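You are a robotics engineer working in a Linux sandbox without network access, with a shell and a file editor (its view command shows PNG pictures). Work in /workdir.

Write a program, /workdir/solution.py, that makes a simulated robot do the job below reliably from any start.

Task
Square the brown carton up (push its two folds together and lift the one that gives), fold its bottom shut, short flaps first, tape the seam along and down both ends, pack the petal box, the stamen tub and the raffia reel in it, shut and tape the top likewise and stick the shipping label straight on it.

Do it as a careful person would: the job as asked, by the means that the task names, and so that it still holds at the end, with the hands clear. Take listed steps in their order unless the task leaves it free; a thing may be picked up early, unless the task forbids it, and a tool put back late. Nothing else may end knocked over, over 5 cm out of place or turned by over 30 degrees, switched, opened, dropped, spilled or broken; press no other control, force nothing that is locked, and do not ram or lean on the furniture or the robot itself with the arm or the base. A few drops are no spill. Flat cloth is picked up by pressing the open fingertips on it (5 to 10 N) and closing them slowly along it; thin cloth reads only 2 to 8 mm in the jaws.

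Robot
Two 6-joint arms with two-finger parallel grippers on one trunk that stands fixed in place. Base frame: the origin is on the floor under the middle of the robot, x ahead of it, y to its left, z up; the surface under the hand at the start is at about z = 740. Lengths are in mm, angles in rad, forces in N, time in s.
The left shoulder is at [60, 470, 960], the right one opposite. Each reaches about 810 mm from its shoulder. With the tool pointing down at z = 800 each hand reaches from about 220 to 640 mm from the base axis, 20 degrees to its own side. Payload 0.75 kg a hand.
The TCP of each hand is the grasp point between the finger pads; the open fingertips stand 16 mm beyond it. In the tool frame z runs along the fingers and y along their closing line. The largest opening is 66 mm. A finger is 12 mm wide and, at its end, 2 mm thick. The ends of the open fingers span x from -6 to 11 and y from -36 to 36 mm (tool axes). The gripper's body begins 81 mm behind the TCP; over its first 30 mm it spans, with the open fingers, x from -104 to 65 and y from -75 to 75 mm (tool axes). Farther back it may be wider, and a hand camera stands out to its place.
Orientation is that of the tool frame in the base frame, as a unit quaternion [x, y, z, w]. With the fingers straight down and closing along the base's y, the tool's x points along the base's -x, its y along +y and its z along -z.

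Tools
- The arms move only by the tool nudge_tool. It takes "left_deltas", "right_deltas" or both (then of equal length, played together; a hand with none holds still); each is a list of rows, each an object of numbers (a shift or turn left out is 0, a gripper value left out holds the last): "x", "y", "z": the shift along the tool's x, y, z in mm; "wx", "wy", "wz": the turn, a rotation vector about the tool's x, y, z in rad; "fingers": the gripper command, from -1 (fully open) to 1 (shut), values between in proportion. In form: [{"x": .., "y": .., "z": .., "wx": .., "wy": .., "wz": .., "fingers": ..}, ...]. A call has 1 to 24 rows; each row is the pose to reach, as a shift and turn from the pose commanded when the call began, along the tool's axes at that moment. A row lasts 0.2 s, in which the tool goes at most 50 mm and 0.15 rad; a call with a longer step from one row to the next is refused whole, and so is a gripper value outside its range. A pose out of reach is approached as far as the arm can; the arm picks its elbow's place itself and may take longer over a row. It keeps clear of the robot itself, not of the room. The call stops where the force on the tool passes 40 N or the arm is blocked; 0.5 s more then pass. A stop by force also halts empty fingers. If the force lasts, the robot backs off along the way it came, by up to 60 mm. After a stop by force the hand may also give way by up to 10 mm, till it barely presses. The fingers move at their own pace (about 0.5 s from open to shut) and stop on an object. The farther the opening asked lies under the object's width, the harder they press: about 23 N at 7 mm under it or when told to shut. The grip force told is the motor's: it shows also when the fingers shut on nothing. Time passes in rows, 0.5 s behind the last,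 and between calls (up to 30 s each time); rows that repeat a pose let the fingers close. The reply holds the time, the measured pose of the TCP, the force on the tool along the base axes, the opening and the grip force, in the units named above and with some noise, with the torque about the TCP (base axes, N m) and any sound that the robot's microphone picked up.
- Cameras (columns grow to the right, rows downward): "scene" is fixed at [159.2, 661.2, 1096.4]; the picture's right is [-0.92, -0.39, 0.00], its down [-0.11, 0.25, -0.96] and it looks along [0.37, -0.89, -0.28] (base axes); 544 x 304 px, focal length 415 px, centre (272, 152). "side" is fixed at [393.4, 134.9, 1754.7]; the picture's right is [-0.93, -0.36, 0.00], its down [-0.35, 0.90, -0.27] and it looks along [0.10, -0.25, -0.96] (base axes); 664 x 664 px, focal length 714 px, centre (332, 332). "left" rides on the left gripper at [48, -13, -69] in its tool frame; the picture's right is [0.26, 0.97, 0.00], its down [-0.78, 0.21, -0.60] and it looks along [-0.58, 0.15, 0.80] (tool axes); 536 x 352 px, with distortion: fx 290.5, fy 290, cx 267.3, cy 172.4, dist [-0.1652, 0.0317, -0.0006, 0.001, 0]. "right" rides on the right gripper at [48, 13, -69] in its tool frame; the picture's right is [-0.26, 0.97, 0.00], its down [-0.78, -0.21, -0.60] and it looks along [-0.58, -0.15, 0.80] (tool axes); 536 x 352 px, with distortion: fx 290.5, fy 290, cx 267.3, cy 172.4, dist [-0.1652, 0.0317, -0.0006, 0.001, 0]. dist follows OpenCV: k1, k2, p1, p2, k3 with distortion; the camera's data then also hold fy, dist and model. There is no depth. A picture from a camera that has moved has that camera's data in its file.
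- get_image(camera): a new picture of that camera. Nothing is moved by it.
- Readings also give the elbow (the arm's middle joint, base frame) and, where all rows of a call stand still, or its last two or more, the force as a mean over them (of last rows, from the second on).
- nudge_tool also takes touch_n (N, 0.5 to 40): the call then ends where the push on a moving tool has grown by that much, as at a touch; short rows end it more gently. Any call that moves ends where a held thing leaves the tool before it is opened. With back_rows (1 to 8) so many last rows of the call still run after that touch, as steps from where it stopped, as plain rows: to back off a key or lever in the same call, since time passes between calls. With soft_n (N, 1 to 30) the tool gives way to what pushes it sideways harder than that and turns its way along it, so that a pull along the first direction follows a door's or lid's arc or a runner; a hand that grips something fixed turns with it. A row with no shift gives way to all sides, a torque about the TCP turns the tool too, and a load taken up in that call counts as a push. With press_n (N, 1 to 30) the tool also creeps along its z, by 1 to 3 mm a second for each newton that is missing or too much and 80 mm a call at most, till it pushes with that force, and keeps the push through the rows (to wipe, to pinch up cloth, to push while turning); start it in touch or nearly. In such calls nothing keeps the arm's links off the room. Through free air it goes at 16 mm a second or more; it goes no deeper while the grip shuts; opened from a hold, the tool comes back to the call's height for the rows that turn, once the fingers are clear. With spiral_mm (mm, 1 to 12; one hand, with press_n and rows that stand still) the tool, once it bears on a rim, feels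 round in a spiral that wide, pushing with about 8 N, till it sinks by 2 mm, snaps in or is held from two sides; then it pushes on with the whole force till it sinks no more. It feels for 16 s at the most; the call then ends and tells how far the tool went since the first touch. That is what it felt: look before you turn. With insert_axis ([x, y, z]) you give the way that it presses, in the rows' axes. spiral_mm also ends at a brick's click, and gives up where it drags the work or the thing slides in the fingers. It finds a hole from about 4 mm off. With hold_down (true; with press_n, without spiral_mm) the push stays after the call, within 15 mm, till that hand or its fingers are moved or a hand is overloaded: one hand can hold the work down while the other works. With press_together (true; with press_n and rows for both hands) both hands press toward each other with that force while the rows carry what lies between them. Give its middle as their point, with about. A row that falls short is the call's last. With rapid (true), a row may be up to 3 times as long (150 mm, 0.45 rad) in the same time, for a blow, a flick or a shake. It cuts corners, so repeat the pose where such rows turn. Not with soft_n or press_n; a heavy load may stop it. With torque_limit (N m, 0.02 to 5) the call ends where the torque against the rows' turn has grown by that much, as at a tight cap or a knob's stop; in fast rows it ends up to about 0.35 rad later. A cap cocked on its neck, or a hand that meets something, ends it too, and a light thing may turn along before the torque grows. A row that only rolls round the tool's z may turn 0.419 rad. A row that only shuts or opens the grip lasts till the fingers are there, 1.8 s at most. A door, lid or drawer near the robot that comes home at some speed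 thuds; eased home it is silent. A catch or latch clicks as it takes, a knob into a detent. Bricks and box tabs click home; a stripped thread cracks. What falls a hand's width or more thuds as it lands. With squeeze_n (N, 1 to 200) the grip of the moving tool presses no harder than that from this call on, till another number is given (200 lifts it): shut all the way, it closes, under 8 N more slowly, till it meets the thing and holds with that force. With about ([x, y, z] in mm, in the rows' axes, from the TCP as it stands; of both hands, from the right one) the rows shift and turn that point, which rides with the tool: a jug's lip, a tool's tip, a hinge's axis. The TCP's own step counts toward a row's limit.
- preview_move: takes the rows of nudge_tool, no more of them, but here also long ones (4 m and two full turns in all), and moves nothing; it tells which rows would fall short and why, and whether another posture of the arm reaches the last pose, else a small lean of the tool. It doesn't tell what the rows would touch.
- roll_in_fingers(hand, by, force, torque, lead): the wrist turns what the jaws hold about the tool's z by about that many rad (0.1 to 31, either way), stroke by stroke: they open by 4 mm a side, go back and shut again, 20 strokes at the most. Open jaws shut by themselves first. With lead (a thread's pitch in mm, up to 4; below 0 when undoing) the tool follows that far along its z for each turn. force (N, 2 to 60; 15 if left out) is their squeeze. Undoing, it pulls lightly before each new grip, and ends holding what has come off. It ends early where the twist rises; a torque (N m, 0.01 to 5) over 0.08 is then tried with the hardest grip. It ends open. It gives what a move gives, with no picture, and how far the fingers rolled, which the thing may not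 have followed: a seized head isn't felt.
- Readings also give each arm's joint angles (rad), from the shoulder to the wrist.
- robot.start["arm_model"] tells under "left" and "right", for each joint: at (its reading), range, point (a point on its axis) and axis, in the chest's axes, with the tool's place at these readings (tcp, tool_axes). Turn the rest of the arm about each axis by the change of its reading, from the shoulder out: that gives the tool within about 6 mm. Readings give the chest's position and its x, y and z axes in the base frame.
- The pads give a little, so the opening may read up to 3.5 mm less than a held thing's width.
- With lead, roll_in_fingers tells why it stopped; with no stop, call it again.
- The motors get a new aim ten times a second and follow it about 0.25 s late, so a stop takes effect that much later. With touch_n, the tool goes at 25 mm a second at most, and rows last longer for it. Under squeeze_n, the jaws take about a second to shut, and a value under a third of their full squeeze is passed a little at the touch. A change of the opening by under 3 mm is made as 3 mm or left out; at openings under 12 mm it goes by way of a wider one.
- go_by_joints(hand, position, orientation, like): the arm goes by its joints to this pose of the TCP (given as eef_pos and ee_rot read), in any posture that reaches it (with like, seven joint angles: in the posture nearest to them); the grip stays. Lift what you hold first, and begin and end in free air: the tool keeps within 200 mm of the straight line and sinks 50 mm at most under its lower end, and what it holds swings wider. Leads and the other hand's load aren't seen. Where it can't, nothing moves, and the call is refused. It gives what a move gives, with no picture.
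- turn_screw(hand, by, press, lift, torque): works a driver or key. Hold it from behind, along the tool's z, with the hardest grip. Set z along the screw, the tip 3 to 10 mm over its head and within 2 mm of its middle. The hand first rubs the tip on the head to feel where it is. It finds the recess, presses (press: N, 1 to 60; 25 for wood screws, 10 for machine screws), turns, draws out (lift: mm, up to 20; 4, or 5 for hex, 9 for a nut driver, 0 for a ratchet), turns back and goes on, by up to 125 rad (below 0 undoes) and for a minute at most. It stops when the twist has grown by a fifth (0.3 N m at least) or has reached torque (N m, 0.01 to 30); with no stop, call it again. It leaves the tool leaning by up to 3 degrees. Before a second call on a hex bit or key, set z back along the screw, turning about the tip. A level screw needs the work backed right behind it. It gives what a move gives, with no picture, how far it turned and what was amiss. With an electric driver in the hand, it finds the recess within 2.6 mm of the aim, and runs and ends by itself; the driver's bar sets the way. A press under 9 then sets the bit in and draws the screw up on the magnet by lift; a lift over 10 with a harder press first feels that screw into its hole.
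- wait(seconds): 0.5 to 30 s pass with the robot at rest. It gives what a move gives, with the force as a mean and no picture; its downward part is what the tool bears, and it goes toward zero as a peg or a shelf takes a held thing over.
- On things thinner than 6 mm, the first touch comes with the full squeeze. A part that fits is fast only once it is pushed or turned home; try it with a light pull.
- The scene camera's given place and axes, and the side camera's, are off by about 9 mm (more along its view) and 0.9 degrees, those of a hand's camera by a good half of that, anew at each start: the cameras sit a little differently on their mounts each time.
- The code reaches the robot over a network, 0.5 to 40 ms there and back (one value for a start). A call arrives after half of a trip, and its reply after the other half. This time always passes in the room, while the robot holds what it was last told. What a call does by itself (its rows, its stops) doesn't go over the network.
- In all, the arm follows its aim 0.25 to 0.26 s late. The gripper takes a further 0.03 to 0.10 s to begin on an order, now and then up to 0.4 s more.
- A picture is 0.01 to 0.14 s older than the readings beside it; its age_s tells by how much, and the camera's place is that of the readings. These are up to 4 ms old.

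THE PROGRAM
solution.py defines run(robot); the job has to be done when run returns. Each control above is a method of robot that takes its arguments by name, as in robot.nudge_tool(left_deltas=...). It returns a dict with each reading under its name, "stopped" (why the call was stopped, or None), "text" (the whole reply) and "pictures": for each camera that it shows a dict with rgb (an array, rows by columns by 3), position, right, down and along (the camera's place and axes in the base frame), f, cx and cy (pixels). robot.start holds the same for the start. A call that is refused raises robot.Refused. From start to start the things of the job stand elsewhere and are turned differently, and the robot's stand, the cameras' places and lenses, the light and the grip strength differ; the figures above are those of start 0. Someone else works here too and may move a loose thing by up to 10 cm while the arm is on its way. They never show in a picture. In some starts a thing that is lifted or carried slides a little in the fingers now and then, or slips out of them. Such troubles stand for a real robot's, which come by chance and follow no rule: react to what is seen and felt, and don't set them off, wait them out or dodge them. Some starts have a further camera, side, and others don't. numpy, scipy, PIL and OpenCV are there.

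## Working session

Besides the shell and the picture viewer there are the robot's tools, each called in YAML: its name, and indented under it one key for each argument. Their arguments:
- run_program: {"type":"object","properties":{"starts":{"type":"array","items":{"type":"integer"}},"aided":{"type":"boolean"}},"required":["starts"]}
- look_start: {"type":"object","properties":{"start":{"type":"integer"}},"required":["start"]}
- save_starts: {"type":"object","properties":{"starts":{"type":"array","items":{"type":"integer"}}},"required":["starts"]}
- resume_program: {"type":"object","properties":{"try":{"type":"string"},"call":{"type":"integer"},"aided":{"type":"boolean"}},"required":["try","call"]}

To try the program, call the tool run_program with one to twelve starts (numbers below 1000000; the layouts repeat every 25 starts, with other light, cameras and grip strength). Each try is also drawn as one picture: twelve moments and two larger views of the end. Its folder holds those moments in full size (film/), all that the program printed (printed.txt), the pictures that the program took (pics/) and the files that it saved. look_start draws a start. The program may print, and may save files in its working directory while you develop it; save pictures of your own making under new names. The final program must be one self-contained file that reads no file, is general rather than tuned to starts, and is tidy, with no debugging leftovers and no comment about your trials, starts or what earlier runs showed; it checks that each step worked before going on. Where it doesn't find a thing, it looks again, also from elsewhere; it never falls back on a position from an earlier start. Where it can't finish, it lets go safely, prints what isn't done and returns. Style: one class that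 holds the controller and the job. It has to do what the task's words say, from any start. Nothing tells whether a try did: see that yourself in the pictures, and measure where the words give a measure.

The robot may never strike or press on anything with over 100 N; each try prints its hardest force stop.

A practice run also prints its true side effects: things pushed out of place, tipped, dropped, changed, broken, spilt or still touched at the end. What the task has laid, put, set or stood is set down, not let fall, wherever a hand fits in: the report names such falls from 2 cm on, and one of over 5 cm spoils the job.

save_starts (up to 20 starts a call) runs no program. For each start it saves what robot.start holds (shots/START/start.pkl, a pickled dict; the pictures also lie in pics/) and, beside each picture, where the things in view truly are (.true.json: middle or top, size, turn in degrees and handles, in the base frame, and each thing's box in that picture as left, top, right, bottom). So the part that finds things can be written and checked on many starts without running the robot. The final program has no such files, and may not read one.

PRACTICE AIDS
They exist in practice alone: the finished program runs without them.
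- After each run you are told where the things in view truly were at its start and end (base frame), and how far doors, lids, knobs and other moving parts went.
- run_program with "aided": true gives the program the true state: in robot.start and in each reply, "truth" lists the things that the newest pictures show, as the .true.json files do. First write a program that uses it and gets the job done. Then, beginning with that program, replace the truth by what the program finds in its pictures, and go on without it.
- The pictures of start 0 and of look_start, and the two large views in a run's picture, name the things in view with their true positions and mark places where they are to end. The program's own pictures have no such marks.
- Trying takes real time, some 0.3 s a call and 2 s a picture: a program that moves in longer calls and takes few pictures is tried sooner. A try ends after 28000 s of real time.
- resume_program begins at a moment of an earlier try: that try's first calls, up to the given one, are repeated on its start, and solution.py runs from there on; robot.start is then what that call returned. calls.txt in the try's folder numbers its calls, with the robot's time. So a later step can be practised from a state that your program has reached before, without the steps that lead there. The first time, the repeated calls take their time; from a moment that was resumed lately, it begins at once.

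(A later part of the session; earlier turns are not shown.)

```bash
cd /workdir; cat dev/job/a_geom.py dev/job/b_core.py
```

```text
"""Squares a flat carton, shuts and tapes its bottom, packs it, shuts and tapes its top and labels it."""
import contextlib
import functools
import itertools

import cv2
import numpy as np
from scipy.spatial.transform import Rotation

HANDS, OTHER = ('left', 'right'), {'left': 'right', 'right': 'left'}
OPEN, SHUT = -1.0, 1.0
TABLE = 740.0


# ---------------------------------------------------------------- geometry (mm, degrees)

def vec(*values):
    return np.array(values, float)


def unit(v):
    return np.asarray(v, float) / np.linalg.norm(v)


def sin(degrees):
    return np.sin(np.radians(degrees))


def cos(degrees):
    return np.cos(np.radians(degrees))


def wrap(degrees, period=360.0):
    return (degrees + period / 2) % period - period / 2


def heading(v):
    return np.degrees(np.arctan2(v[1], v[0]))


def rx(a):
    c, s = cos(a), sin(a)
    return np.array([[1, 0, 0], [0, c, -s], [0, s, c]])


def ry(a):
    c, s = cos(a), sin(a)
    return np.array([[c, 0, s], [0, 1, 0], [-s, 0, c]])


def rz(a):
    c, s = cos(a), sin(a)
    return np.array([[c, -s, 0], [s, c, 0], [0, 0, 1]])


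def rotvec(R):
    return Rotation.from_matrix(R).as_rotvec()


def rotmat(w):
    return Rotation.from_rotvec(w).as_matrix()


def frame(z, x):
    """The frame with this z axis whose x axis is nearest to x."""
    z = unit(z)
    x = unit(np.asarray(x, float) - z * np.dot(x, z))
    return np.column_stack([x, np.cross(z, x), z])


UP = vec(0, 0, 1)
DOWN = frame(-UP, [-1, 0, 0])


def by_tip(place, R, side=0.0):
    """The pose that has the fingers' end, `side` mm along their closing line, at a place."""
    return place - R @ vec(0, side, 16), R


def tool(azimuth, tilt, roll=0.0):
    """Fingers leaning from straight down toward an azimuth, camera underneath, then rolled."""
    return rz(azimuth) @ ry(-tilt) @ DOWN @ rz(roll)


def jaws(opening):
    """The gripper command for an opening."""
    return 1 - opening / 33


# ---------------------------------------------------------------- the arms (joint angles in rad)

SHOULDER = {'left': vec(60, 470, 960), 'right': vec(60, -470, 960)}
MIRROR = {'left': -1.0, 'right': 1.0}
UPPER_ARM, FOREARM, HAND_LENGTH = vec(59.55, 0, 300), 300.0, 199.7
REACH = 585.0
LOWEST = vec(-3.054, -1.815, 0.035, -3.054, -1.8326, -3.054)
HIGHEST = vec(3.054, 1.2217, 3.1067, 3.054, 2.199, 3.054)
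FRICTION_BAND = vec(4, 16, 8, 2, 3, 1.5) * 1e-3
STIFFNESS = vec(165, 320, 350, 90, 170, 15) * 1e3
SAG_PER_TORQUE = vec(0, 3.6, 1.9, 15, 13, 0) * 1e-6
FLANGE = ry(90)
CAMERA_PLACE = {'left': vec(48, -13, -69), 'right': vec(48, 13, -69)}
CAMERA_AXES = {'left': frame([-0.5767, 0.1545, 0.8022], [0.2588, 0.9659, 0]),
               'right': frame([-0.5767, -0.1545, 0.8022], [-0.2588, 0.9659, 0])}


def chain(hand, q):
    """The TCP, the tool's axes, and a point and the direction of each joint's axis."""
    m, a = MIRROR[hand], np.degrees(q)
    waist = rz(m * a[0])
    upper = waist @ ry(a[1])
    fore = upper @ ry(a[2] - 90)
    rolled = fore @ rx(m * a[3])
    R = rolled @ ry(a[4]) @ rx(m * a[5]) @ FLANGE
    shoulder = SHOULDER[hand]
    elbow = shoulder + upper @ UPPER_ARM
    wrist = elbow + FOREARM * fore[:, 0]
    points = np.array([shoulder, shoulder, elbow, wrist, wrist, wrist])
    axes = np.array([m * UP, waist[:, 1], waist[:, 1], m * fore[:, 0], rolled[:, 1], m * R[:, 2]])
    return wrist + HAND_LENGTH * R[:, 2], R, points, axes


def forward(hand, q):
    return chain(hand, q)[:2]


def inverse(hand, p, R, near):
    """The joint angles for a pose in the wrist posture nearest to `near`; None if the arm is too short."""
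    m, d = MIRROR[hand], p - HAND_LENGTH * R[:, 2] - SHOULDER[hand]
    reach, upper = np.linalg.norm(d), np.linalg.norm(UPPER_ARM)
    if not 50 < reach < upper + FOREARM:
        return None
    waist, rise = np.arctan2(d[1], d[0]), np.arctan2(d[2], np.hypot(d[0], d[1]))
    at_shoulder = np.arccos((upper ** 2 + reach ** 2 - FOREARM ** 2) / (2 * upper * reach))
    at_wrist = np.arccos((FOREARM ** 2 + reach ** 2 - upper ** 2) / (2 * FOREARM * reach))
    shoulder = np.pi / 2 - rise - at_shoulder - np.arctan2(UPPER_ARM[0], UPPER_ARM[2])
    pitch = at_wrist - rise
    M = (rz(np.degrees(waist)) @ ry(np.degrees(pitch))).T @ R @ FLANGE.T
    postures = [vec(m * waist, shoulder, pitch + np.pi / 2 - shoulder, m * np.arctan2(s * M[1, 0], -s * M[2, 0]),
                    s * np.arccos(np.clip(M[0, 0], -1, 1)), m * np.arctan2(s * M[0, 1], s * M[0, 2])) for s in (1, -1)]
    return min(postures, key=lambda q: np.abs(q - near).sum())


def droop(hand, q, push):
    """How far the soft joints rest from their command under the arm's weight while the TCP exerts `push`."""
    p, R, points, axes = chain(hand, q)
    shoulder, elbow, wrist = points[1:4]
    weights = [(7.8, (shoulder + elbow) / 2, 2), (7.4, (elbow + wrist) / 2, 3), (7.8, wrist + 90 * R[:, 2], 6)]
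    own = sum((np.cross(at - points, -weight * UP) * axes).sum(1) * (np.arange(6) < joints)
              for weight, at, joints in weights)
    return own * SAG_PER_TORQUE - (np.cross(p - points, push) * axes).sum(1) / STIFFNESS


# ---------------------------------------------------------------- the things, as lists of convex solids

LENGTH, WIDTH, CARD = 240.0, 170.0, 3.7
FLAP, SLOT = 86.0, 3.3
HINGE = (50.7, 47.0)
SIDE, END = (WIDTH + CARD) / 2, (LENGTH + CARD) / 2
CUBE = np.array([[x, y, z] for x in (-.5, .5) for y in (-.5, .5) for z in (-.5, .5)])


def carton_plates(corner, flaps):
    """The carton's plates about its middle: long walls along x, the tube along z, `corner` degrees between the walls.

    `flaps` holds how far the flaps are folded in, at the +z end and then the -z end, for the sides -y, +x, +y, -x.
    """
    long, short = vec(LENGTH, 0, 0), WIDTH * vec(cos(corner), sin(corner), 0)
    plates = []
    for side, (edge, middle) in enumerate([(long, -short / 2), (short, long / 2), (-long, short / 2), (-short, -long / 2)]):
        along = unit(edge)
        out, hinge = vec(along[1], -along[0], 0), HINGE[side % 2]
        middle = middle + out * CARD / 2
        plates.append(middle + CUBE @ np.array([edge, CARD * out, 2 * hinge * UP]))
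        for end, angle in ((1, flaps[side]), (-1, flaps[4 + side])):
            way, normal = end * cos(angle) * UP - sin(angle) * out, end * sin(angle) * UP + cos(angle) * out
            plates.append(middle + end * hinge * UP + FLAP / 2 * way
                          + CUBE @ np.array([edge - 2 * SLOT * along, CARD * normal, FLAP * way]))
    return np.array(plates)


def lying_pose(x, y, yaw, corner):
    """The middle and axes of the tube lying on a long wall, given that wall's middle; +z is the carton's bottom."""
    axes = rz(yaw) @ np.array([[0, 0, -1], [-1, 0, 0], [0, 1, 0]])
    return vec(x, y, TABLE + CARD) + axes @ vec(cos(corner), sin(corner), 0) * WIDTH / 2, axes


def lying_solids(lying):
    middle, axes = lying_pose(*lying)
    return middle + carton_plates(lying[3], np.zeros(8)) @ axes.T


def drum(x, y, radius, low, high):
    return np.array([[x + radius * cos(a), y + radius * sin(a), z] for a in range(0, 360, 15) for z in (low, high)])


def block(low, high):
    """A box with as many vertices as a drum."""
    return np.tile(np.add(low, high) / 2 + CUBE * np.subtract(high, low), (6, 1))


def placed(solids, x, y, yaw):
    return vec(x, y, TABLE) + np.asarray(solids) @ rz(yaw).T


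# ---------------------------------------------------------------- pictures

FOCAL, CANVAS, BLOOM, CELL = 290.0, (620, 400), 0.6, 4.0
CENTRE, GRID = vec(*CANVAS) / 2, np.mgrid[:CANVAS[0]:4, :CANVAS[1]:4].T
FINGERS = ([(0, 108), (222, 102), (228, 140), (100, 400), (0, 400)], [(388, 158), (425, 152), (620, 255), (620, 400), (420, 400)])


def project(camera, points):
    place, axes = camera
    local = (points - place) @ axes
    return CENTRE + FOCAL * local[..., :2] / np.maximum(local[..., 2:], 15.0)


def unproject(camera, pixels, height):
    """Where the rays through these pixels meet a level plane."""
    place, axes = camera
    pixels = np.asarray(pixels, float)
    rays = np.concatenate([(pixels - CENTRE) / FOCAL, np.ones_like(pixels[..., :1])], -1) @ axes.T
    return place + rays * (height - place[2]) / np.minimum(rays[..., 2:], -1e-3)


def sample(image, pixels):
    grid = pixels.astype(np.float32).reshape(len(pixels), -1, 2)
    return cv2.remap(image, grid[..., 0], grid[..., 1], cv2.INTER_LINEAR).reshape(pixels.shape[:-1])


def silhouette(camera, solids, shrink=4):
    cover = np.zeros((CANVAS[1] // shrink, CANVAS[0] // shrink), np.uint8)
    for pixels in np.round(project(camera, solids) * 16 / shrink).astype(np.int32):
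        cv2.fillConvexPoly(cover, cv2.convexHull(pixels), 1, shift=4)
    return cover > 0


def outline(camera, solids, spacing=7.0):
    """Points on the solids' joint outline: two vertex numbers, the share between them, and the outward normal."""
    corners = project(camera, solids).astype(np.float32)
    cover, marks = np.zeros(CANVAS[::-1], np.uint8), []
    for k, pixels in enumerate(corners):
        hull = cv2.convexHull(pixels, returnPoints=False)[:, 0]
        cv2.fillConvexPoly(cover, np.round(pixels[hull] * 16).astype(np.int32), 1, shift=4)
        for i, j in zip(hull, np.roll(hull, -1)):
            step = pixels[j] - pixels[i]
            count = min(int(np.hypot(*step) / spacing + 0.6), 80)
            if count:
                normal = vec(step[1], -step[0]) / np.hypot(*step)
                marks += [(k * len(pixels) + i, k * len(pixels) + j, (n + 0.5) / count, *normal) for n in range(count)]
    marks = np.array(marks).reshape(-1, 5)
    if not len(marks):
        return marks
    beyond = locate(camera, solids, marks) + 2.0 * marks[:, 3:]
    return marks[sample(cover.astype(np.float32), beyond[:, None])[:, 0] < 0.5]


def locate(camera, solids, marks):
    vertices, share = solids.reshape(-1, 3), marks[:, 2:3]
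    return project(camera, (1 - share) * vertices[marks[:, 0].astype(int)] + share * vertices[marks[:, 1].astype(int)])


def find_edges(inside, clear, pixels, normals, reach):
    """How far along each normal the nearest step out of `inside` lies; nan where there is none in clear view."""
    steps = np.arange(-reach - 4, reach + 5)
    line = pixels[:, None] + steps[:, None] * normals[:, None]
    level, usable = sample(inside, line), sample(clear, line) > 0.99
    n = 2 * reach + 1
    before, after = level[:, 4:n + 4], level[:, 5:n + 5]
    found = ((before >= 0.5) & (after < 0.5) & (level[:, 2:n + 2] > 0.6) & (level[:, 7:n + 7] < 0.4)
             & usable[:, 2:n + 2] & usable[:, 5:n + 5] & usable[:, 8:n + 8])
    offsets = np.where(found, steps[4:n + 4] + (before - 0.5) / np.maximum(before - after, 1e-3) - BLOOM, np.inf)
    nearest = offsets[np.arange(len(pixels)), np.abs(offsets).argmin(1)]
    return np.where(np.isfinite(nearest), nearest, np.nan)


# ---------------------------------------------------------------- the controller and the job

# Joint offsets, shoulder shift, camera shift and camera turn: how far each may be off.
ERROR_SPREAD = np.r_[vec(25, 10, 10, 60, 50, 50) * 1e-3, [10.0] * 3, [5.0] * 3, [0.009] * 3]
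# Camera places and spins that show those errors best.
SURVEY = {'right': [(420, -210, 1060, 10), (210, -160, 1060, 20), (230, -210, 1100, -80), (500, -500, 1050, -110),
                    (270, -420, 1040, -100), (260, -480, 1020, 90), (350, -30, 1050, -170), (530, -160, 1060, 180)],
          'left': [(220, -20, 1030, -30), (350, -70, 1060, 170), (500, 180, 1030, -110), (220, 60, 1020, 20),
                   (210, 60, 1090, 50), (470, 30, 1050, 60), (540, 140, 1080, 150), (250, 190, 1270, 120)]}
PARK = {'left': vec(300, 330, 1110), 'right': vec(300, -540, 1110)}
USUAL = vec(0, 0, 1, 0, 1, 0)
SEAM, TURNED = -20.0, 65.0
PLATFORM = np.array([(0, 0, 0, 185, 600, 0, TABLE + 95)])
FOLD_REACH = 670.0
LONG_FLAP, SHORT_FLAP = {'right': 4, 'left': 6}, {1: 5, -1: 7}
# In the frame of the lying tape gun: from the table under its roll, x toward the roller.
GUN_GRIP, ROLLER, ROLLER_RADIUS, GUN_WEIGHT = vec(-92, -27.3, 27), vec(98, -61, 31), 11.5, 4.5
GUN = np.array([drum(0, 0, 53, 7, 54), block((-198, -37, 16), (-62, -17.5, 46)),
                block((-1, -59, 7), (1, 59, 54)) @ rz(29).T + (65, -17, 0), drum(*ROLLER[:2], ROLLER_RADIUS, 7, 54)])
# Upright prisms round the gun and the label feeder: place, turn, half length, half width, rounding and height.
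FIXTURES = {'tape gun': [(0, 0, 0, 0, 0, 53, 58), (-130, -27, 0, 68, 10, 0, 46), (78, -20, 20, 18, 52, 0, 54)],
            'label': [(14, 0, 0, 72, 60, 0, 76)]}
GUN_IN_HAND = frame([-cos(55), 0, -sin(55)], [-sin(55), 0, cos(55)])
# Each thing's colour, its solids, and the upright prism round it: half length, half width, rounding and height.
THINGS = {'raffia reel': ('card', np.array([drum(0, 0, 24, 0, 3), drum(0, 0, 19, 3, 48), drum(0, 0, 24, 48, 51)]), (0, 0, 24, 51)),
          'stamen tub': ('white', np.array([drum(0, 0, 26.5, 0, 58)]), (0, 0, 26.5, 58)),
          'petal box': ('pink', np.array([block((-60, -26, 0), (60, 26, 40))]), (60, 26, 0, 40)),
          'label': ('white', np.array([block((-57, -38, 74.5), (57, 38, 75.5))]), (57, 38, 0, 75)),
          'tape gun': ('warm', GUN, (0, 0, 53, 54))}
GOODS = ('raffia reel', 'stamen tub', 'petal box')
# Where each of the goods goes: along the seam, across it, and the right hand's azimuth and tilts.
SLOTS = {'raffia reel': (75, 33, 48, (33,)), 'stamen tub': (74, -33, -42, (34,)), 'petal box': (-22, 0, 0, (8, 16, 0))}
GRIP_HEIGHT = {'raffia reel': 39.0, 'stamen tub': 41.0, 'petal box': 28.0}
LABEL_PLACE = vec(-15, 42, CARD / 2)
LEFT_TILTS = (15, 30, 0, 45, -20)
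SCANS = {'left': [(-60, 170), (-60, 370), (80, 370), (80, 190)], 'right': [(0, -330), (0, -480), (110, -400)]}
HAND_BALLS = np.array([(x, side * y, z, radius) for side in (-1, 1) for x, y, z, radius in (
    (2, 35, 10, 7), (0, 38, -10, 9), (-2, 43, -35, 14), (-4, 48, -60, 19), (-2, 56, -92, 24), (-2, 20, -92, 24), (47, 13, -80, 25))]
    + [(-45, 0, -103, 26), (-82, 0, -103, 28), (0, 0, -130, 34), (0, 0, -170, 34), (0, 0, -205, 34)], float)
BOX_VIEWS = {'left': [vec(-150, 190, 360), vec(10, 320, 270)], 'right': [vec(-140, -130, 370), vec(30, -300, 280)]}


class CartonPacker:
    """Holds the arms' controller, the vision and the steps of the job."""

    def __init__(self, robot):
        self.robot = robot
        self.reading = dict(robot.start)
        self.error = {hand: np.zeros(15) for hand in HANDS}
        self.slack = {hand: np.zeros(6) for hand in HANDS}
        self.push = {hand: np.zeros(3) for hand in HANDS}
        self.grip = {hand: OPEN for hand in HANDS}
        self.table_tone = {hand: vec(-0.07, 0.0) for hand in HANDS}
        self.joints, self.aim, self.command, self.pinch, self.things = {}, {}, {}, {}, {}
        self.loose, self.box, self.clear_height, self.edge = list(GOODS), None, 1030.0, 0.0
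        self.gun_home, self.gun_at_home = None, True
        self.anchor(*HANDS)

    # ------------------------------------------------------------ moving
< truncated lines 337-525 >
...        if all(np.linalg.norm(self.aim[hand][0] - goal[0]) < within for hand, goal in goals.items()):
                return
            self.move(**goals, step=10)

    def back_off(self, hand, distance, grip=None, rise=0.0):
        """Lets go and draws the hand back along its fingers, then up."""
        self.push[hand] = np.zeros(3)
        p, R = self.aim[hand]
        p = p - distance * R[:, 2]
        self.move(**{hand: [(None, None, grip)] * (0 if grip is None else 3) + [(p, R), self.within_reach(hand, p + rise * UP, R)]}, step=20)
        self.anchor(hand)

    def let_go(self, *hands):
        """After a mishap: sets down what the hands hold and takes them away."""
        for hand in hands:
            self.push[hand] = np.zeros(3)
            self.anchor(hand)
            with contextlib.suppress(RuntimeError):
                if hand == 'right' and self.holds(hand) and not self.holds(hand, 35):
                    self.move(right=(self.aim[hand][0] + 40 * UP,))
                    self.return_gun()
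                elif self.holds(hand, 1):
                    self.lower(hand, self.aim[hand][0][2] - TABLE, 8)
            with contextlib.suppress(RuntimeError):
                self.back_off(hand, 50, jaws(min(self.opening(hand) + 14, 66)), max(self.clear_height - self.aim[hand][0][2], 20))
        for hand in hands:
            with contextlib.suppress(RuntimeError):
                self.park(hand)

    def persist(self, step, look=None, hands=HANDS, tries=3):
        """Runs a step; after a mishap the hands let go, there is a new look, and it is begun again."""
        for _ in range(tries - 1):
            try:
                return step()
            except RuntimeError as why:
                log('MISHAP', why, [f.name for f in traceback.extract_tb(why.__traceback__)[1:]])
                self.probe()
                self.let_go(*hands)
                if look:
                    look()
        return step()

    # ------------------------------------------------------------ seeing

    def view(self, hand):
        """A picture of a hand's camera, freed of distortion, as brightness and two colour ratios."""
        picture = self.call('get_image', camera=hand)['pictures'][hand]
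        lens = np.array([[picture['f'], 0, picture['cx']], [0, picture['fy'], picture['cy']], [0, 0, 1]])
        ideal = np.array([[FOCAL, 0, CENTRE[0]], [0, FOCAL, CENTRE[1]], [0, 0, 1]])
        grid = cv2.initUndistortRectifyMap(lens, np.asarray(picture['dist']), None, ideal, CANVAS, cv2.CV_32FC1)
        rgb = cv2.remap(cv2.GaussianBlur(picture['rgb'].astype(np.float32), (0, 0), 0.7), *grid, cv2.INTER_LINEAR)
        free = np.ones(CANVAS[::-1], np.float32)
        for wedge in FINGERS:
            cv2.fillPoly(free, [np.array(wedge, np.int32)], 0)
        free = free[:, ::int(-MIRROR[hand])] * (cv2.remap(np.ones(picture['rgb'].shape[:2], np.float32), *grid, cv2.INTER_LINEAR) > 0.99)
        light, logs = rgb.mean(2), np.log(rgb + 4)
        q = self.read_joints(hand)
        p, R = forward(hand, q)
        axes = np.column_stack([picture['right'], picture['down'], picture['along']])
        return dict(hand=hand, joints=q, mount=((picture['position'] - p) @ R, R.T @ axes), light=light,
                    tone=logs[..., ::2] - logs[..., 1:2], free=free)

    def camera(self, view, error=None):
        """The true place and axes of the camera that took a view."""
        error = self.error[view['hand']] if error is None else error
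        p, R = forward(view['hand'], view['joints'] + error[:6])
        return p + error[6:9] + R @ (view['mount'][0] + error[9:12]), R @ view['mount'][1] @ rotmat(error[12:15])

    def aim_camera(self, hand, place, target, spin):
        """The tool pose that has the camera at a place with the target in the gap between the fingers."""
        R = frame(target - place, [-sin(spin), cos(spin), 0]) @ rx(-10) @ CAMERA_AXES[hand].T
        return place - R @ CAMERA_PLACE[hand], R

    def look_from(self, hand, place, target):
        """Takes a view from a place, with the hand spun as little as its reach allows."""
        for nearer, spin in itertools.product(range(0, 300, 30), sorted(range(-90, 91, 15), key=abs)):
            at = place + nearer * unit(SHOULDER[hand] - place)
            pose = self.aim_camera(hand, at, target, heading(place - SHOULDER[hand]) + spin)
            if self.ease(hand, [pose], USUAL) > 0.1:
                break
        self.set_grip(hand, OPEN)
        self.travel(hand, *pose)
        self.call('wait', seconds=0.5)
        return self.view(hand)

    def learn_table_tone(self, views):
        """Takes the table's colour as the reference for a camera, which cancels its colour cast."""
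        hand, tones = views[0]['hand'], []
        for view in views:
            x, y, _ = np.moveaxis(unproject(self.camera(view), GRID, TABLE), -1, 0)
            tone, light = view['tone'][::4, ::4], view['light'][::4, ::4]
            tones.append(tone[(view['free'][::4, ::4] > 0) & (light > 45) & (light < 140) & (x > 380) & (x < 680)
                              & (y > -650) & (y < 400) & (np.abs(tone - (-0.07, 0)).max(2) < 0.18)])
        self.table_tone[hand] = np.median(np.concatenate(tones), 0)

    def shows(self, view, colour):
        """Per pixel, from 0 to 1, how much it has the colour of a thing."""
        red, blue = np.moveaxis(view['tone'] - self.table_tone[view['hand']], -1, 0)
        card = np.clip(np.minimum((red - blue) / 0.66, -blue / 0.3), 0, 1)
        if colour == 'table':
            return (np.hypot(red, blue) < 0.08).astype(np.float32)
        warm = {'card': card, 'warm': (red - blue) / 0.8, 'vivid': red - blue - 0.35}
        if colour in warm:
            return np.clip(warm[colour], 0, 1).astype(np.float32)
        table = (np.hypot(red, blue) < 0.05) & (view['light'] > 35) & (view['light'] < 160) & (view['free'] > 0)
        bright = view['light'] / (np.median(view['light'][table]) if table.any() else 90) - 1.2
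        pale, pink = np.clip(np.minimum(bright, 2 - 2.5 * card), 0, 1), np.clip(np.minimum(red + blue - 0.07, red - 0.07) / 0.12, 0, 1)
        return (np.maximum(pink, 0.75 * pale) if colour == 'pink' else pale * (1 - pink)).astype(np.float32)

    def clear(self, view, colour):
        """The pixels that are free of the fingers and light enough to tell a colour by."""
        return view['free'] * (view['light'] > (8 if colour in ('warm', 'vivid') else 30))

    def on_floor(self, camera, pixels):
        """Which pixels look past the table's near edge at the floor, which has the colour of card."""
        return unproject(camera, pixels, TABLE)[..., 0] < self.edge

    def fit(self, views, colour, scene, guess, spread, reaches):
        """Fits the outline of a model to the views; `scene(x)` gives its solids and the cameras.

        Returns the parameters, their uncertainty, and how many outline points lie on an edge and how many don't.
        """
        guess, spread, size = np.asarray(guess, float), np.asarray(spread, float), len(guess)
        maps, x = [(self.shows(view, colour), self.clear(view, colour)) for view in views], np.zeros(size)
        for reach in reaches:
            solids, cameras = scene(guess + x * spread)
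            sights, misses, in_view = [], [], 0
            for camera, (inside, clear) in zip(cameras, maps):
                marks = outline(camera, solids)
                if len(marks):
                    pixels = locate(camera, solids, marks)
                    offsets = find_edges(inside, clear, pixels, marks[:, 3:], reach)
                    beyond = pixels + 4 * marks[:, 3:]
                    in_view += np.sum((sample(clear, beyond[:, None])[:, 0] > 0.99) & (np.isfinite(offsets) | ~self.on_floor(camera, beyond)))
                    marks = marks[np.isfinite(offsets)]
                    misses += list(offsets[np.isfinite(offsets)])
                sights.append(marks)

            def across(at):
                solids, cameras = scene(guess + at * spread)
                return np.concatenate([(locate(camera, solids, marks) * marks[:, 3:]).sum(1) for camera, marks in zip(cameras, sights)])

            here, misses, change = across(x), np.array(misses), np.zeros(size)
            slope = np.column_stack([(across(x + 0.01 * e) - here) / 0.01 for e in np.eye(size)])
            for scale in (0.6, 0.4, 0.3, 0.2, 0.2):
                weight = 0.5 / (1 + ((misses - slope @ change) / max(scale * reach, 0.8)) ** 2) ** 2 / max(reach / 6, 1)
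                normal = slope.T * weight @ slope + np.eye(size)
                change = np.linalg.solve(normal, slope.T * weight @ misses - x)
            x = x + change
        hits = int(np.sum(np.abs(misses - slope @ change) < 2.5))
        return guess + x * spread, np.sqrt(np.diag(np.linalg.inv(normal))) * spread, hits, max(in_view - hits, 0)

    def measure(self, views, colour, model, guesses, spread):
        """Slides and turns a model till it covers the colour best, then fits its outline; None if it doesn't match."""
        cameras = [self.camera(view) for view in views]
        evidence = [((2 * self.shows(view, colour) - 1) * self.clear(view, colour))[::4, ::4] for view in views]
        for seen, camera in zip(evidence, cameras):
            seen[self.on_floor(camera, GRID) & (seen > 0)] = 0

        def cover(x):
            solids = model(x)
            return sum(seen[silhouette(camera, solids)].sum() for seen, camera in zip(evidence, cameras))

        def climb(x):
            for strides in np.multiply.outer((1.5, 0.7, 0.3), np.diag(spread)[:3]):
                for _ in range(8):
                    x, before = max([x, *(x + strides), *(x - strides)], key=cover), x
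                    if x is before:
                        break
            return x

        guesses = np.array(guesses, float, ndmin=2)
        fits = [self.fit(views, colour, lambda at: (model(at), cameras), x, spread, (25, 18, 12, 8, 5, 4))
                for x in (max(map(climb, guesses), key=cover), max(guesses, key=cover))]
        x, doubt, hits, misses = max(fits, key=lambda fit: fit[2] - fit[3] / 2)
        log('  seen', colour, x, doubt, hits, misses)
        return x if hits > 0.6 * misses and hits > 15 else None

    def unmoved(self, hands, colour, model, last, spread):
        """A last look from where the hands are; tells whether a thing is still where it was measured."""
        at = self.measure([self.view(hand) for hand in hands], colour, model, last, spread)
        log(' last look', colour, None if at is None else at - last)
        return at is not None and np.linalg.norm((at - last)[:2]) < 14 and abs(at[2] - last[2]) < 5

    def plan_view(self, views, colour, height):
        """The views laid onto a level plane: a grid of places, and the colour's share there (nan where unseen)."""
        grid = np.stack([*np.meshgrid(np.arange(150, 800, CELL), np.arange(-800, 600, CELL), indexing='ij')], -1)
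        points = np.concatenate([grid, np.full_like(grid[..., :1], height)], -1)
        total, count = 0, 0
        for view in views:
            pixels = project(self.camera(view), points)
            seen = sample(self.clear(view, colour), pixels) > 0.99
            total, count = total + seen * sample(self.shows(view, colour), pixels), count + seen
        return grid, np.where(count > 0, total / np.maximum(count, 1), np.nan)

    def spot(self, views, colour, solids, height, yaws, where):
        """The place and turn, among those `where` allows, at which a shape has its colour with none round it, and how well."""
        grid, share = self.plan_view(views, colour, TABLE + height)
        evidence, best = np.nan_to_num(2 * share - 1).astype(np.float32), (-np.inf,)
        reach = int(np.hypot(solids[..., 0], solids[..., 1]).max() / CELL) + 8
        for yaw in yaws:
            inside = np.zeros((2 * reach + 1,) * 2, np.uint8)
            for corners in np.round(16 * ((solids @ rz(yaw).T)[..., 1::-1] / CELL + reach)).astype(np.int32):
                cv2.fillConvexPoly(inside, cv2.convexHull(corners), 1, shift=4)
            ring = cv2.dilate(inside, cv2.getStructuringElement(cv2.MORPH_ELLIPSE, (11, 11))) - inside
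            score = cv2.filter2D(evidence, -1, (inside / inside.sum() - ring / ring.sum()).astype(np.float32) / 2, borderType=cv2.BORDER_CONSTANT)
            score[~where(*np.moveaxis(grid, -1, 0))] = -np.inf
            if score.max() > best[0]:
                best = score.max(), np.r_[grid.reshape(-1, 2)[score.argmax()], yaw]
        return best[::-1]

    def spot_flat_carton(self, views):
        half = vec(HINGE[0] + FLAP, (LENGTH + WIDTH) / 2, 0)
        (x, y, yaw), _ = self.spot(views, 'card', block(-half, half)[None], 10, range(-45, 46, 5), lambda x, y: x > 330)
        return vec(x, y, yaw) + rz(yaw)[:, 1] * WIDTH / 2

    def calibrate(self):
        """Finds the flat carton and, from many views of it, each arm's joint offsets and camera mount."""
        self.park('left')
        views = []
        for place in (vec(250, -150, 1200), vec(250, -350, 1200)):
            self.travel('right', *self.aim_camera('right', place, vec(480, place[1], TABLE), 0))
            views.append(self.view('right'))
        self.learn_table_tone(views)
        rough = self.spot_flat_carton(views)
        middle, _ = lying_pose(*rough, 2)
        for hand, stations in SURVEY.items():
            for *place, spin in stations:
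                pose = self.aim_camera(hand, vec(*place), middle, spin)
                if self.ease(hand, [pose], USUAL) > 0.05:
                    self.travel(hand, *pose)
                    self.call('wait', seconds=0.5)
                    views.append(self.view(hand))
            self.park(hand)
            self.learn_table_tone([view for view in views if view['hand'] == hand])
        self.learn_errors(views, rough)
        self.find_edge(views)

    def find_edge(self, views):
        """Finds the table's near edge, which runs along y."""
        grid, share = self.plan_view(views, 'table', TABLE)
        table = np.nan_to_num(share[:75, 75:275]).mean(1)
        self.edge = grid[4 + np.convolve(table, [1, 1, 1, 1, -1, -1, -1, -1], 'valid').argmax(), 0, 0]
        log('edge', self.edge)

    def learn_errors(self, views, rough):
        def scene(x):
            errors = dict(zip(HANDS, (x[:15], x[15:30])))
            return lying_solids((*x[30:], 2)), [self.camera(view, errors[view['hand']]) for view in views]

        x, doubt, hits, misses = self.fit(views, 'card', scene, np.r_[np.zeros(30), rough], np.r_[ERROR_SPREAD, ERROR_SPREAD, 50, 50, 10],
                                          (50, 50, 35, 25, 16, 10, 6, 4, 3, 3))
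        self.error = dict(zip(HANDS, (x[:15], x[15:30])))
        self.anchor(*HANDS)
        self.lying = np.r_[x[30:], 2.0]
        log('calibrated', self.lying, hits, misses)
        if hits < misses:
            raise RuntimeError('the flat carton is not to be found')
```

```bash
cd /workdir; sed -n 55,255p dev/job/b_core.py
```

```text
        self.table_tone = {hand: vec(-0.07, 0.0) for hand in HANDS}
        self.joints, self.aim, self.command, self.pinch, self.things = {}, {}, {}, {}, {}
        self.loose, self.box, self.clear_height, self.edge = list(GOODS), None, 1030.0, 0.0
        self.gun_home, self.gun_at_home = None, True
        self.anchor(*HANDS)

    # ------------------------------------------------------------ moving

    def call(self, name, **arguments):
        try:
            reply = getattr(self.robot, name)(**arguments)
        except self.robot.Refused as why:
            raise RuntimeError(f'the robot refused a move ({why})') from why
        self.reading.update(reply)
        return reply

    def read_joints(self, hand):
        return np.delete(np.asarray(self.reading[hand + '_joint angles'], float), 2)

    def place_of(self, hand, q):
        p, R = forward(hand, q)
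        return p + self.error[hand][6:9], R

    def pose(self, hand):
        """Where the tool truly is."""
        return self.place_of(hand, self.read_joints(hand) + self.error[hand][:6])

    def force(self, hand):
        return np.asarray(self.reading[hand + '_wrist_force'], float)

    def opening(self, hand):
        return self.reading[hand + '_gripper_width']

    def holds(self, hand, thinnest=15.0):
        return self.grip[hand] == SHUT and self.opening(hand) > thinnest

    def heard(self, sound):
        return any(line.startswith('heard') and sound in line for line in self.reading['text'].splitlines())

    def solve(self, hand, p, R, near=None, margin=0.01):
        """The true joint angles for a pose; None if it is out of reach."""
        q = inverse(hand, p - self.error[hand][6:9], R, self.joints[hand] if near is None else near)
        if q is not None:
            read = q - self.error[hand][:6]
            if (read > LOWEST + margin).all() and (read < HIGHEST - margin).all():
                return q
        return None

    def ease(self, hand, poses, near):
        """How far (rad) a way through poses keeps from the joints' limits, a straight wrist and the robot's own body."""
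        least, q = np.inf, near
        for (p0, R0, *_), (p1, R1, *_) in zip(poses, poses[1:] or poses):
            for share in np.linspace(0, 1, 6):
                p, R = p0 + share * (p1 - p0), R0 @ rotmat(share * rotvec(R0.T @ R1))
                before, q = q, self.solve(hand, p, R, q)
                if q is None or (least < np.inf and np.abs(q - before).max() > 1.5):
                    return -1.0
                wrist = p - HAND_LENGTH * R[:, 2]
                least = min(least, (q - LOWEST).min(), (HIGHEST - q).min(), abs(q[4]), q[2] - 0.35,
                            max(wrist[0] - 50, abs(wrist[1]) - 100) / 150)
        return least

    def easiest(self, hand, ways, enough=0.4):
        """The first of several ways that the arm follows with ease, else the best, and the posture to begin it in."""
        best = (0.0, None, None)
        for way in ways:
            for near in (USUAL, USUAL * vec(1, 1, 1, 1, -1, 1) + vec(0, 0, 0, 1, 0, -1), USUAL * vec(1, 1, 1, 1, -1, 1) - vec(0, 0, 0, 1, 0, -1)):
                ease = min(self.ease(hand, way, near), enough)
                if ease > best[0]:
                    best = ease, way, self.solve(hand, *way[0][:2], near)
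                if ease == enough:
                    return best[1:]
        if best[1] is None:
            raise RuntimeError(f'a place is out of the {hand} arm\'s reach')
        return best[1:]

    def order(self, hand, q, slack):
        """The joint command under which the arm comes to rest at the true angles q."""
        asked = q - self.error[hand][:6] + FRICTION_BAND * slack - droop(hand, q, self.push[hand])
        return np.clip(asked, LOWEST + 0.003, HIGHEST - 0.003)

    def anchor(self, *hands):
        """Takes the measured pose of a hand in free air as its aim, which clears any drift."""
        for hand in hands:
            self.joints[hand] = self.read_joints(hand) + self.error[hand][:6]
            self.aim[hand] = self.pose(hand)
            self.command[hand] = forward(hand, self.order(hand, self.joints[hand], self.slack[hand]))

    def travel(self, hand, p, R, near=USUAL):
        """Goes through free air by the joints."""
        q = self.solve(hand, p, R, near)
        if q is None:
            raise RuntimeError(f'a place is out of the {hand} arm\'s reach')
        slack = np.clip((q - self.joints[hand]) / 0.004, -1, 1)
        asked = self.order(hand, q, slack)
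        place, axes = forward(hand, asked)
        reply = self.call('go_by_joints', hand=hand, position=place.tolist(), like=np.insert(asked, 2, 0).tolist(),
                          orientation=Rotation.from_matrix(axes).as_quat().tolist())
        self.joints[hand], self.aim[hand], self.command[hand], self.slack[hand] = q, (p, R), (place, axes), slack
        self.check_stop(reply, hand)

    def within_reach(self, hand, p, R):
        """A pose in free air, drawn toward the shoulder as far as it takes to keep the elbow bent."""
        out = p - HAND_LENGTH * R[:, 2] - SHOULDER[hand]
        excess = np.hypot(*out[:2]) - np.sqrt(max(REACH ** 2 - out[2] ** 2, 0))
        return p - max(excess, 0) * unit(out * (1, 1, 0)), R

    def hover(self, hand, p, R, height):
        """Travels to a height over a pose."""
        self.travel(hand, *self.within_reach(hand, vec(*p[:2], height), R))

    def park(self, *hands):
        for hand in hands:
            self.travel(hand, PARK[hand], DOWN)

    def stations(self, hand, state, goal, count):
        """The states of one arm, row by row, on its way to a waypoint: joint angles, or (place, axes, grip)."""
        (p0, R0), q0 = state['aim'], state['joints']
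        for k in range(1, count + 1):
            if isinstance(goal, np.ndarray):
                q, grip = q0 + (goal - q0) * k / count, state['grip']
                aim = self.place_of(hand, q)
            else:
                p, R, grip = goal
                aim = p0 + (p - p0) * k / count, R0 @ rotmat(rotvec(R0.T @ R) * k / count)
                q = self.solve(hand, *aim, state['joints'])
                if q is None:
                    raise RuntimeError(f'a place is out of the {hand} arm\'s reach')
            slack = np.clip(state['slack'] + (q - state['joints']) / 0.004, -1, 1)
            state = dict(aim=aim, joints=q, slack=slack, grip=grip, command=forward(hand, self.order(hand, q, slack)))
            yield state

    def rows(self, ways, step, turn):
        """Cuts the hands' waypoints, which they pass together, into rows that the robot accepts."""
        rows = [{hand: {key: getattr(self, key)[hand] for key in ('aim', 'joints', 'slack', 'grip', 'command')} for hand in ways}]
        for index in range(max(map(len, ways.values()))):
            goals, count = {}, 1.0
            for hand, way in ways.items():
                state, goal = rows[-1][hand], way[index] if index < len(way) else ()
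                if isinstance(goal, np.ndarray):
                    count = max(count, np.abs(goal - state['joints']).max() / 0.08 * 35 / step)
                else:
                    kept = (*state['aim'], state['grip'])
                    goal = [old if new is None else new for new, old in zip((*goal, None, None, None), kept)]
                    count = max(count, np.linalg.norm(goal[0] - kept[0]) / step,
                                np.degrees(np.linalg.norm(rotvec(kept[1].T @ goal[1]))) / turn)
                goals[hand] = goal
            count = int(np.ceil(count - 1e-9))
            for states in zip(*[self.stations(hand, rows[-1][hand], goals[hand], count) for hand in ways]):
                last, jumps = rows[-1], {}
                for hand, state in zip(ways, states):
                    (p0, R0), (p1, R1) = last[hand]['command'], state['command']
                    jumps[hand] = p0, R0, p1 - p0, rotvec(R0.T @ R1)
                parts = 1 + int(max(max(np.linalg.norm(d) / 49, np.linalg.norm(w) / 0.148) for _, _, d, w in jumps.values()))
                rows += [{hand: {**state, 'command': (p + d * k / parts, R @ rotmat(w * k / parts))}
                          for (hand, (p, R, d, w)), state in zip(jumps.items(), states)} for k in range(1, parts + 1)]
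        return rows[1:]

    def move(self, left=None, right=None, step=35.0, turn=7.0, **options):
        """Moves one or both hands through waypoints."""
        ways = {hand: way if isinstance(way, list) else [way] for hand, way in zip(HANDS, (left, right)) if way is not None}
        rows = self.rows(ways, step, turn)
        for first in range(0, len(rows), 24):
            part, deltas = rows[first:first + 24], {}
            for hand in ways:
                p0, R0 = self.command[hand]
                deltas[hand + '_deltas'] = [
                    dict(zip(('x', 'y', 'z', 'wx', 'wy', 'wz', 'fingers'), map(float, (
                        *(row[hand]['command'][0] - p0) @ R0, *rotvec(R0.T @ row[hand]['command'][1]), row[hand]['grip']))))
                    for row in part]
            reply = self.call('nudge_tool', **deltas, **options)
            for hand in ways:
                for key, value in part[-1][hand].items():
                    getattr(self, key)[hand] = value
            self.check_stop(reply, *ways)

    def check_stop(self, reply, *hands):
        if reply['stopped'] or 'out of reach' in reply['text']:
            for hand in hands:
                self.slack[hand], self.push[hand] = np.zeros(6), np.zeros(3)
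            self.anchor(*hands)
            raise RuntimeError('an arm was stopped on its way')

    def both(self, way, **options):
        self.move(**{hand: [poses[hand] for poses in way] for hand in HANDS}, **options)

    def set_grip(self, hand, grip):
        if grip != self.grip[hand]:
            self.move(**{hand: [(None, None, grip)] * 3})

    def settle(self, within, **goals):
        """Moves through free air and makes up for what the soft joints fall short by."""
        self.move(**goals, step=10)
        for _ in range(4):
            self.anchor(*goals)
            if all(np.linalg.norm(self.aim[hand][0] - goal[0]) < within for hand, goal in goals.items()):
                return
            self.move(**goals, step=10)

    def back_off(self, hand, distance, grip=None, rise=0.0):
        """Lets go and draws the hand back along its fingers, then up."""
```

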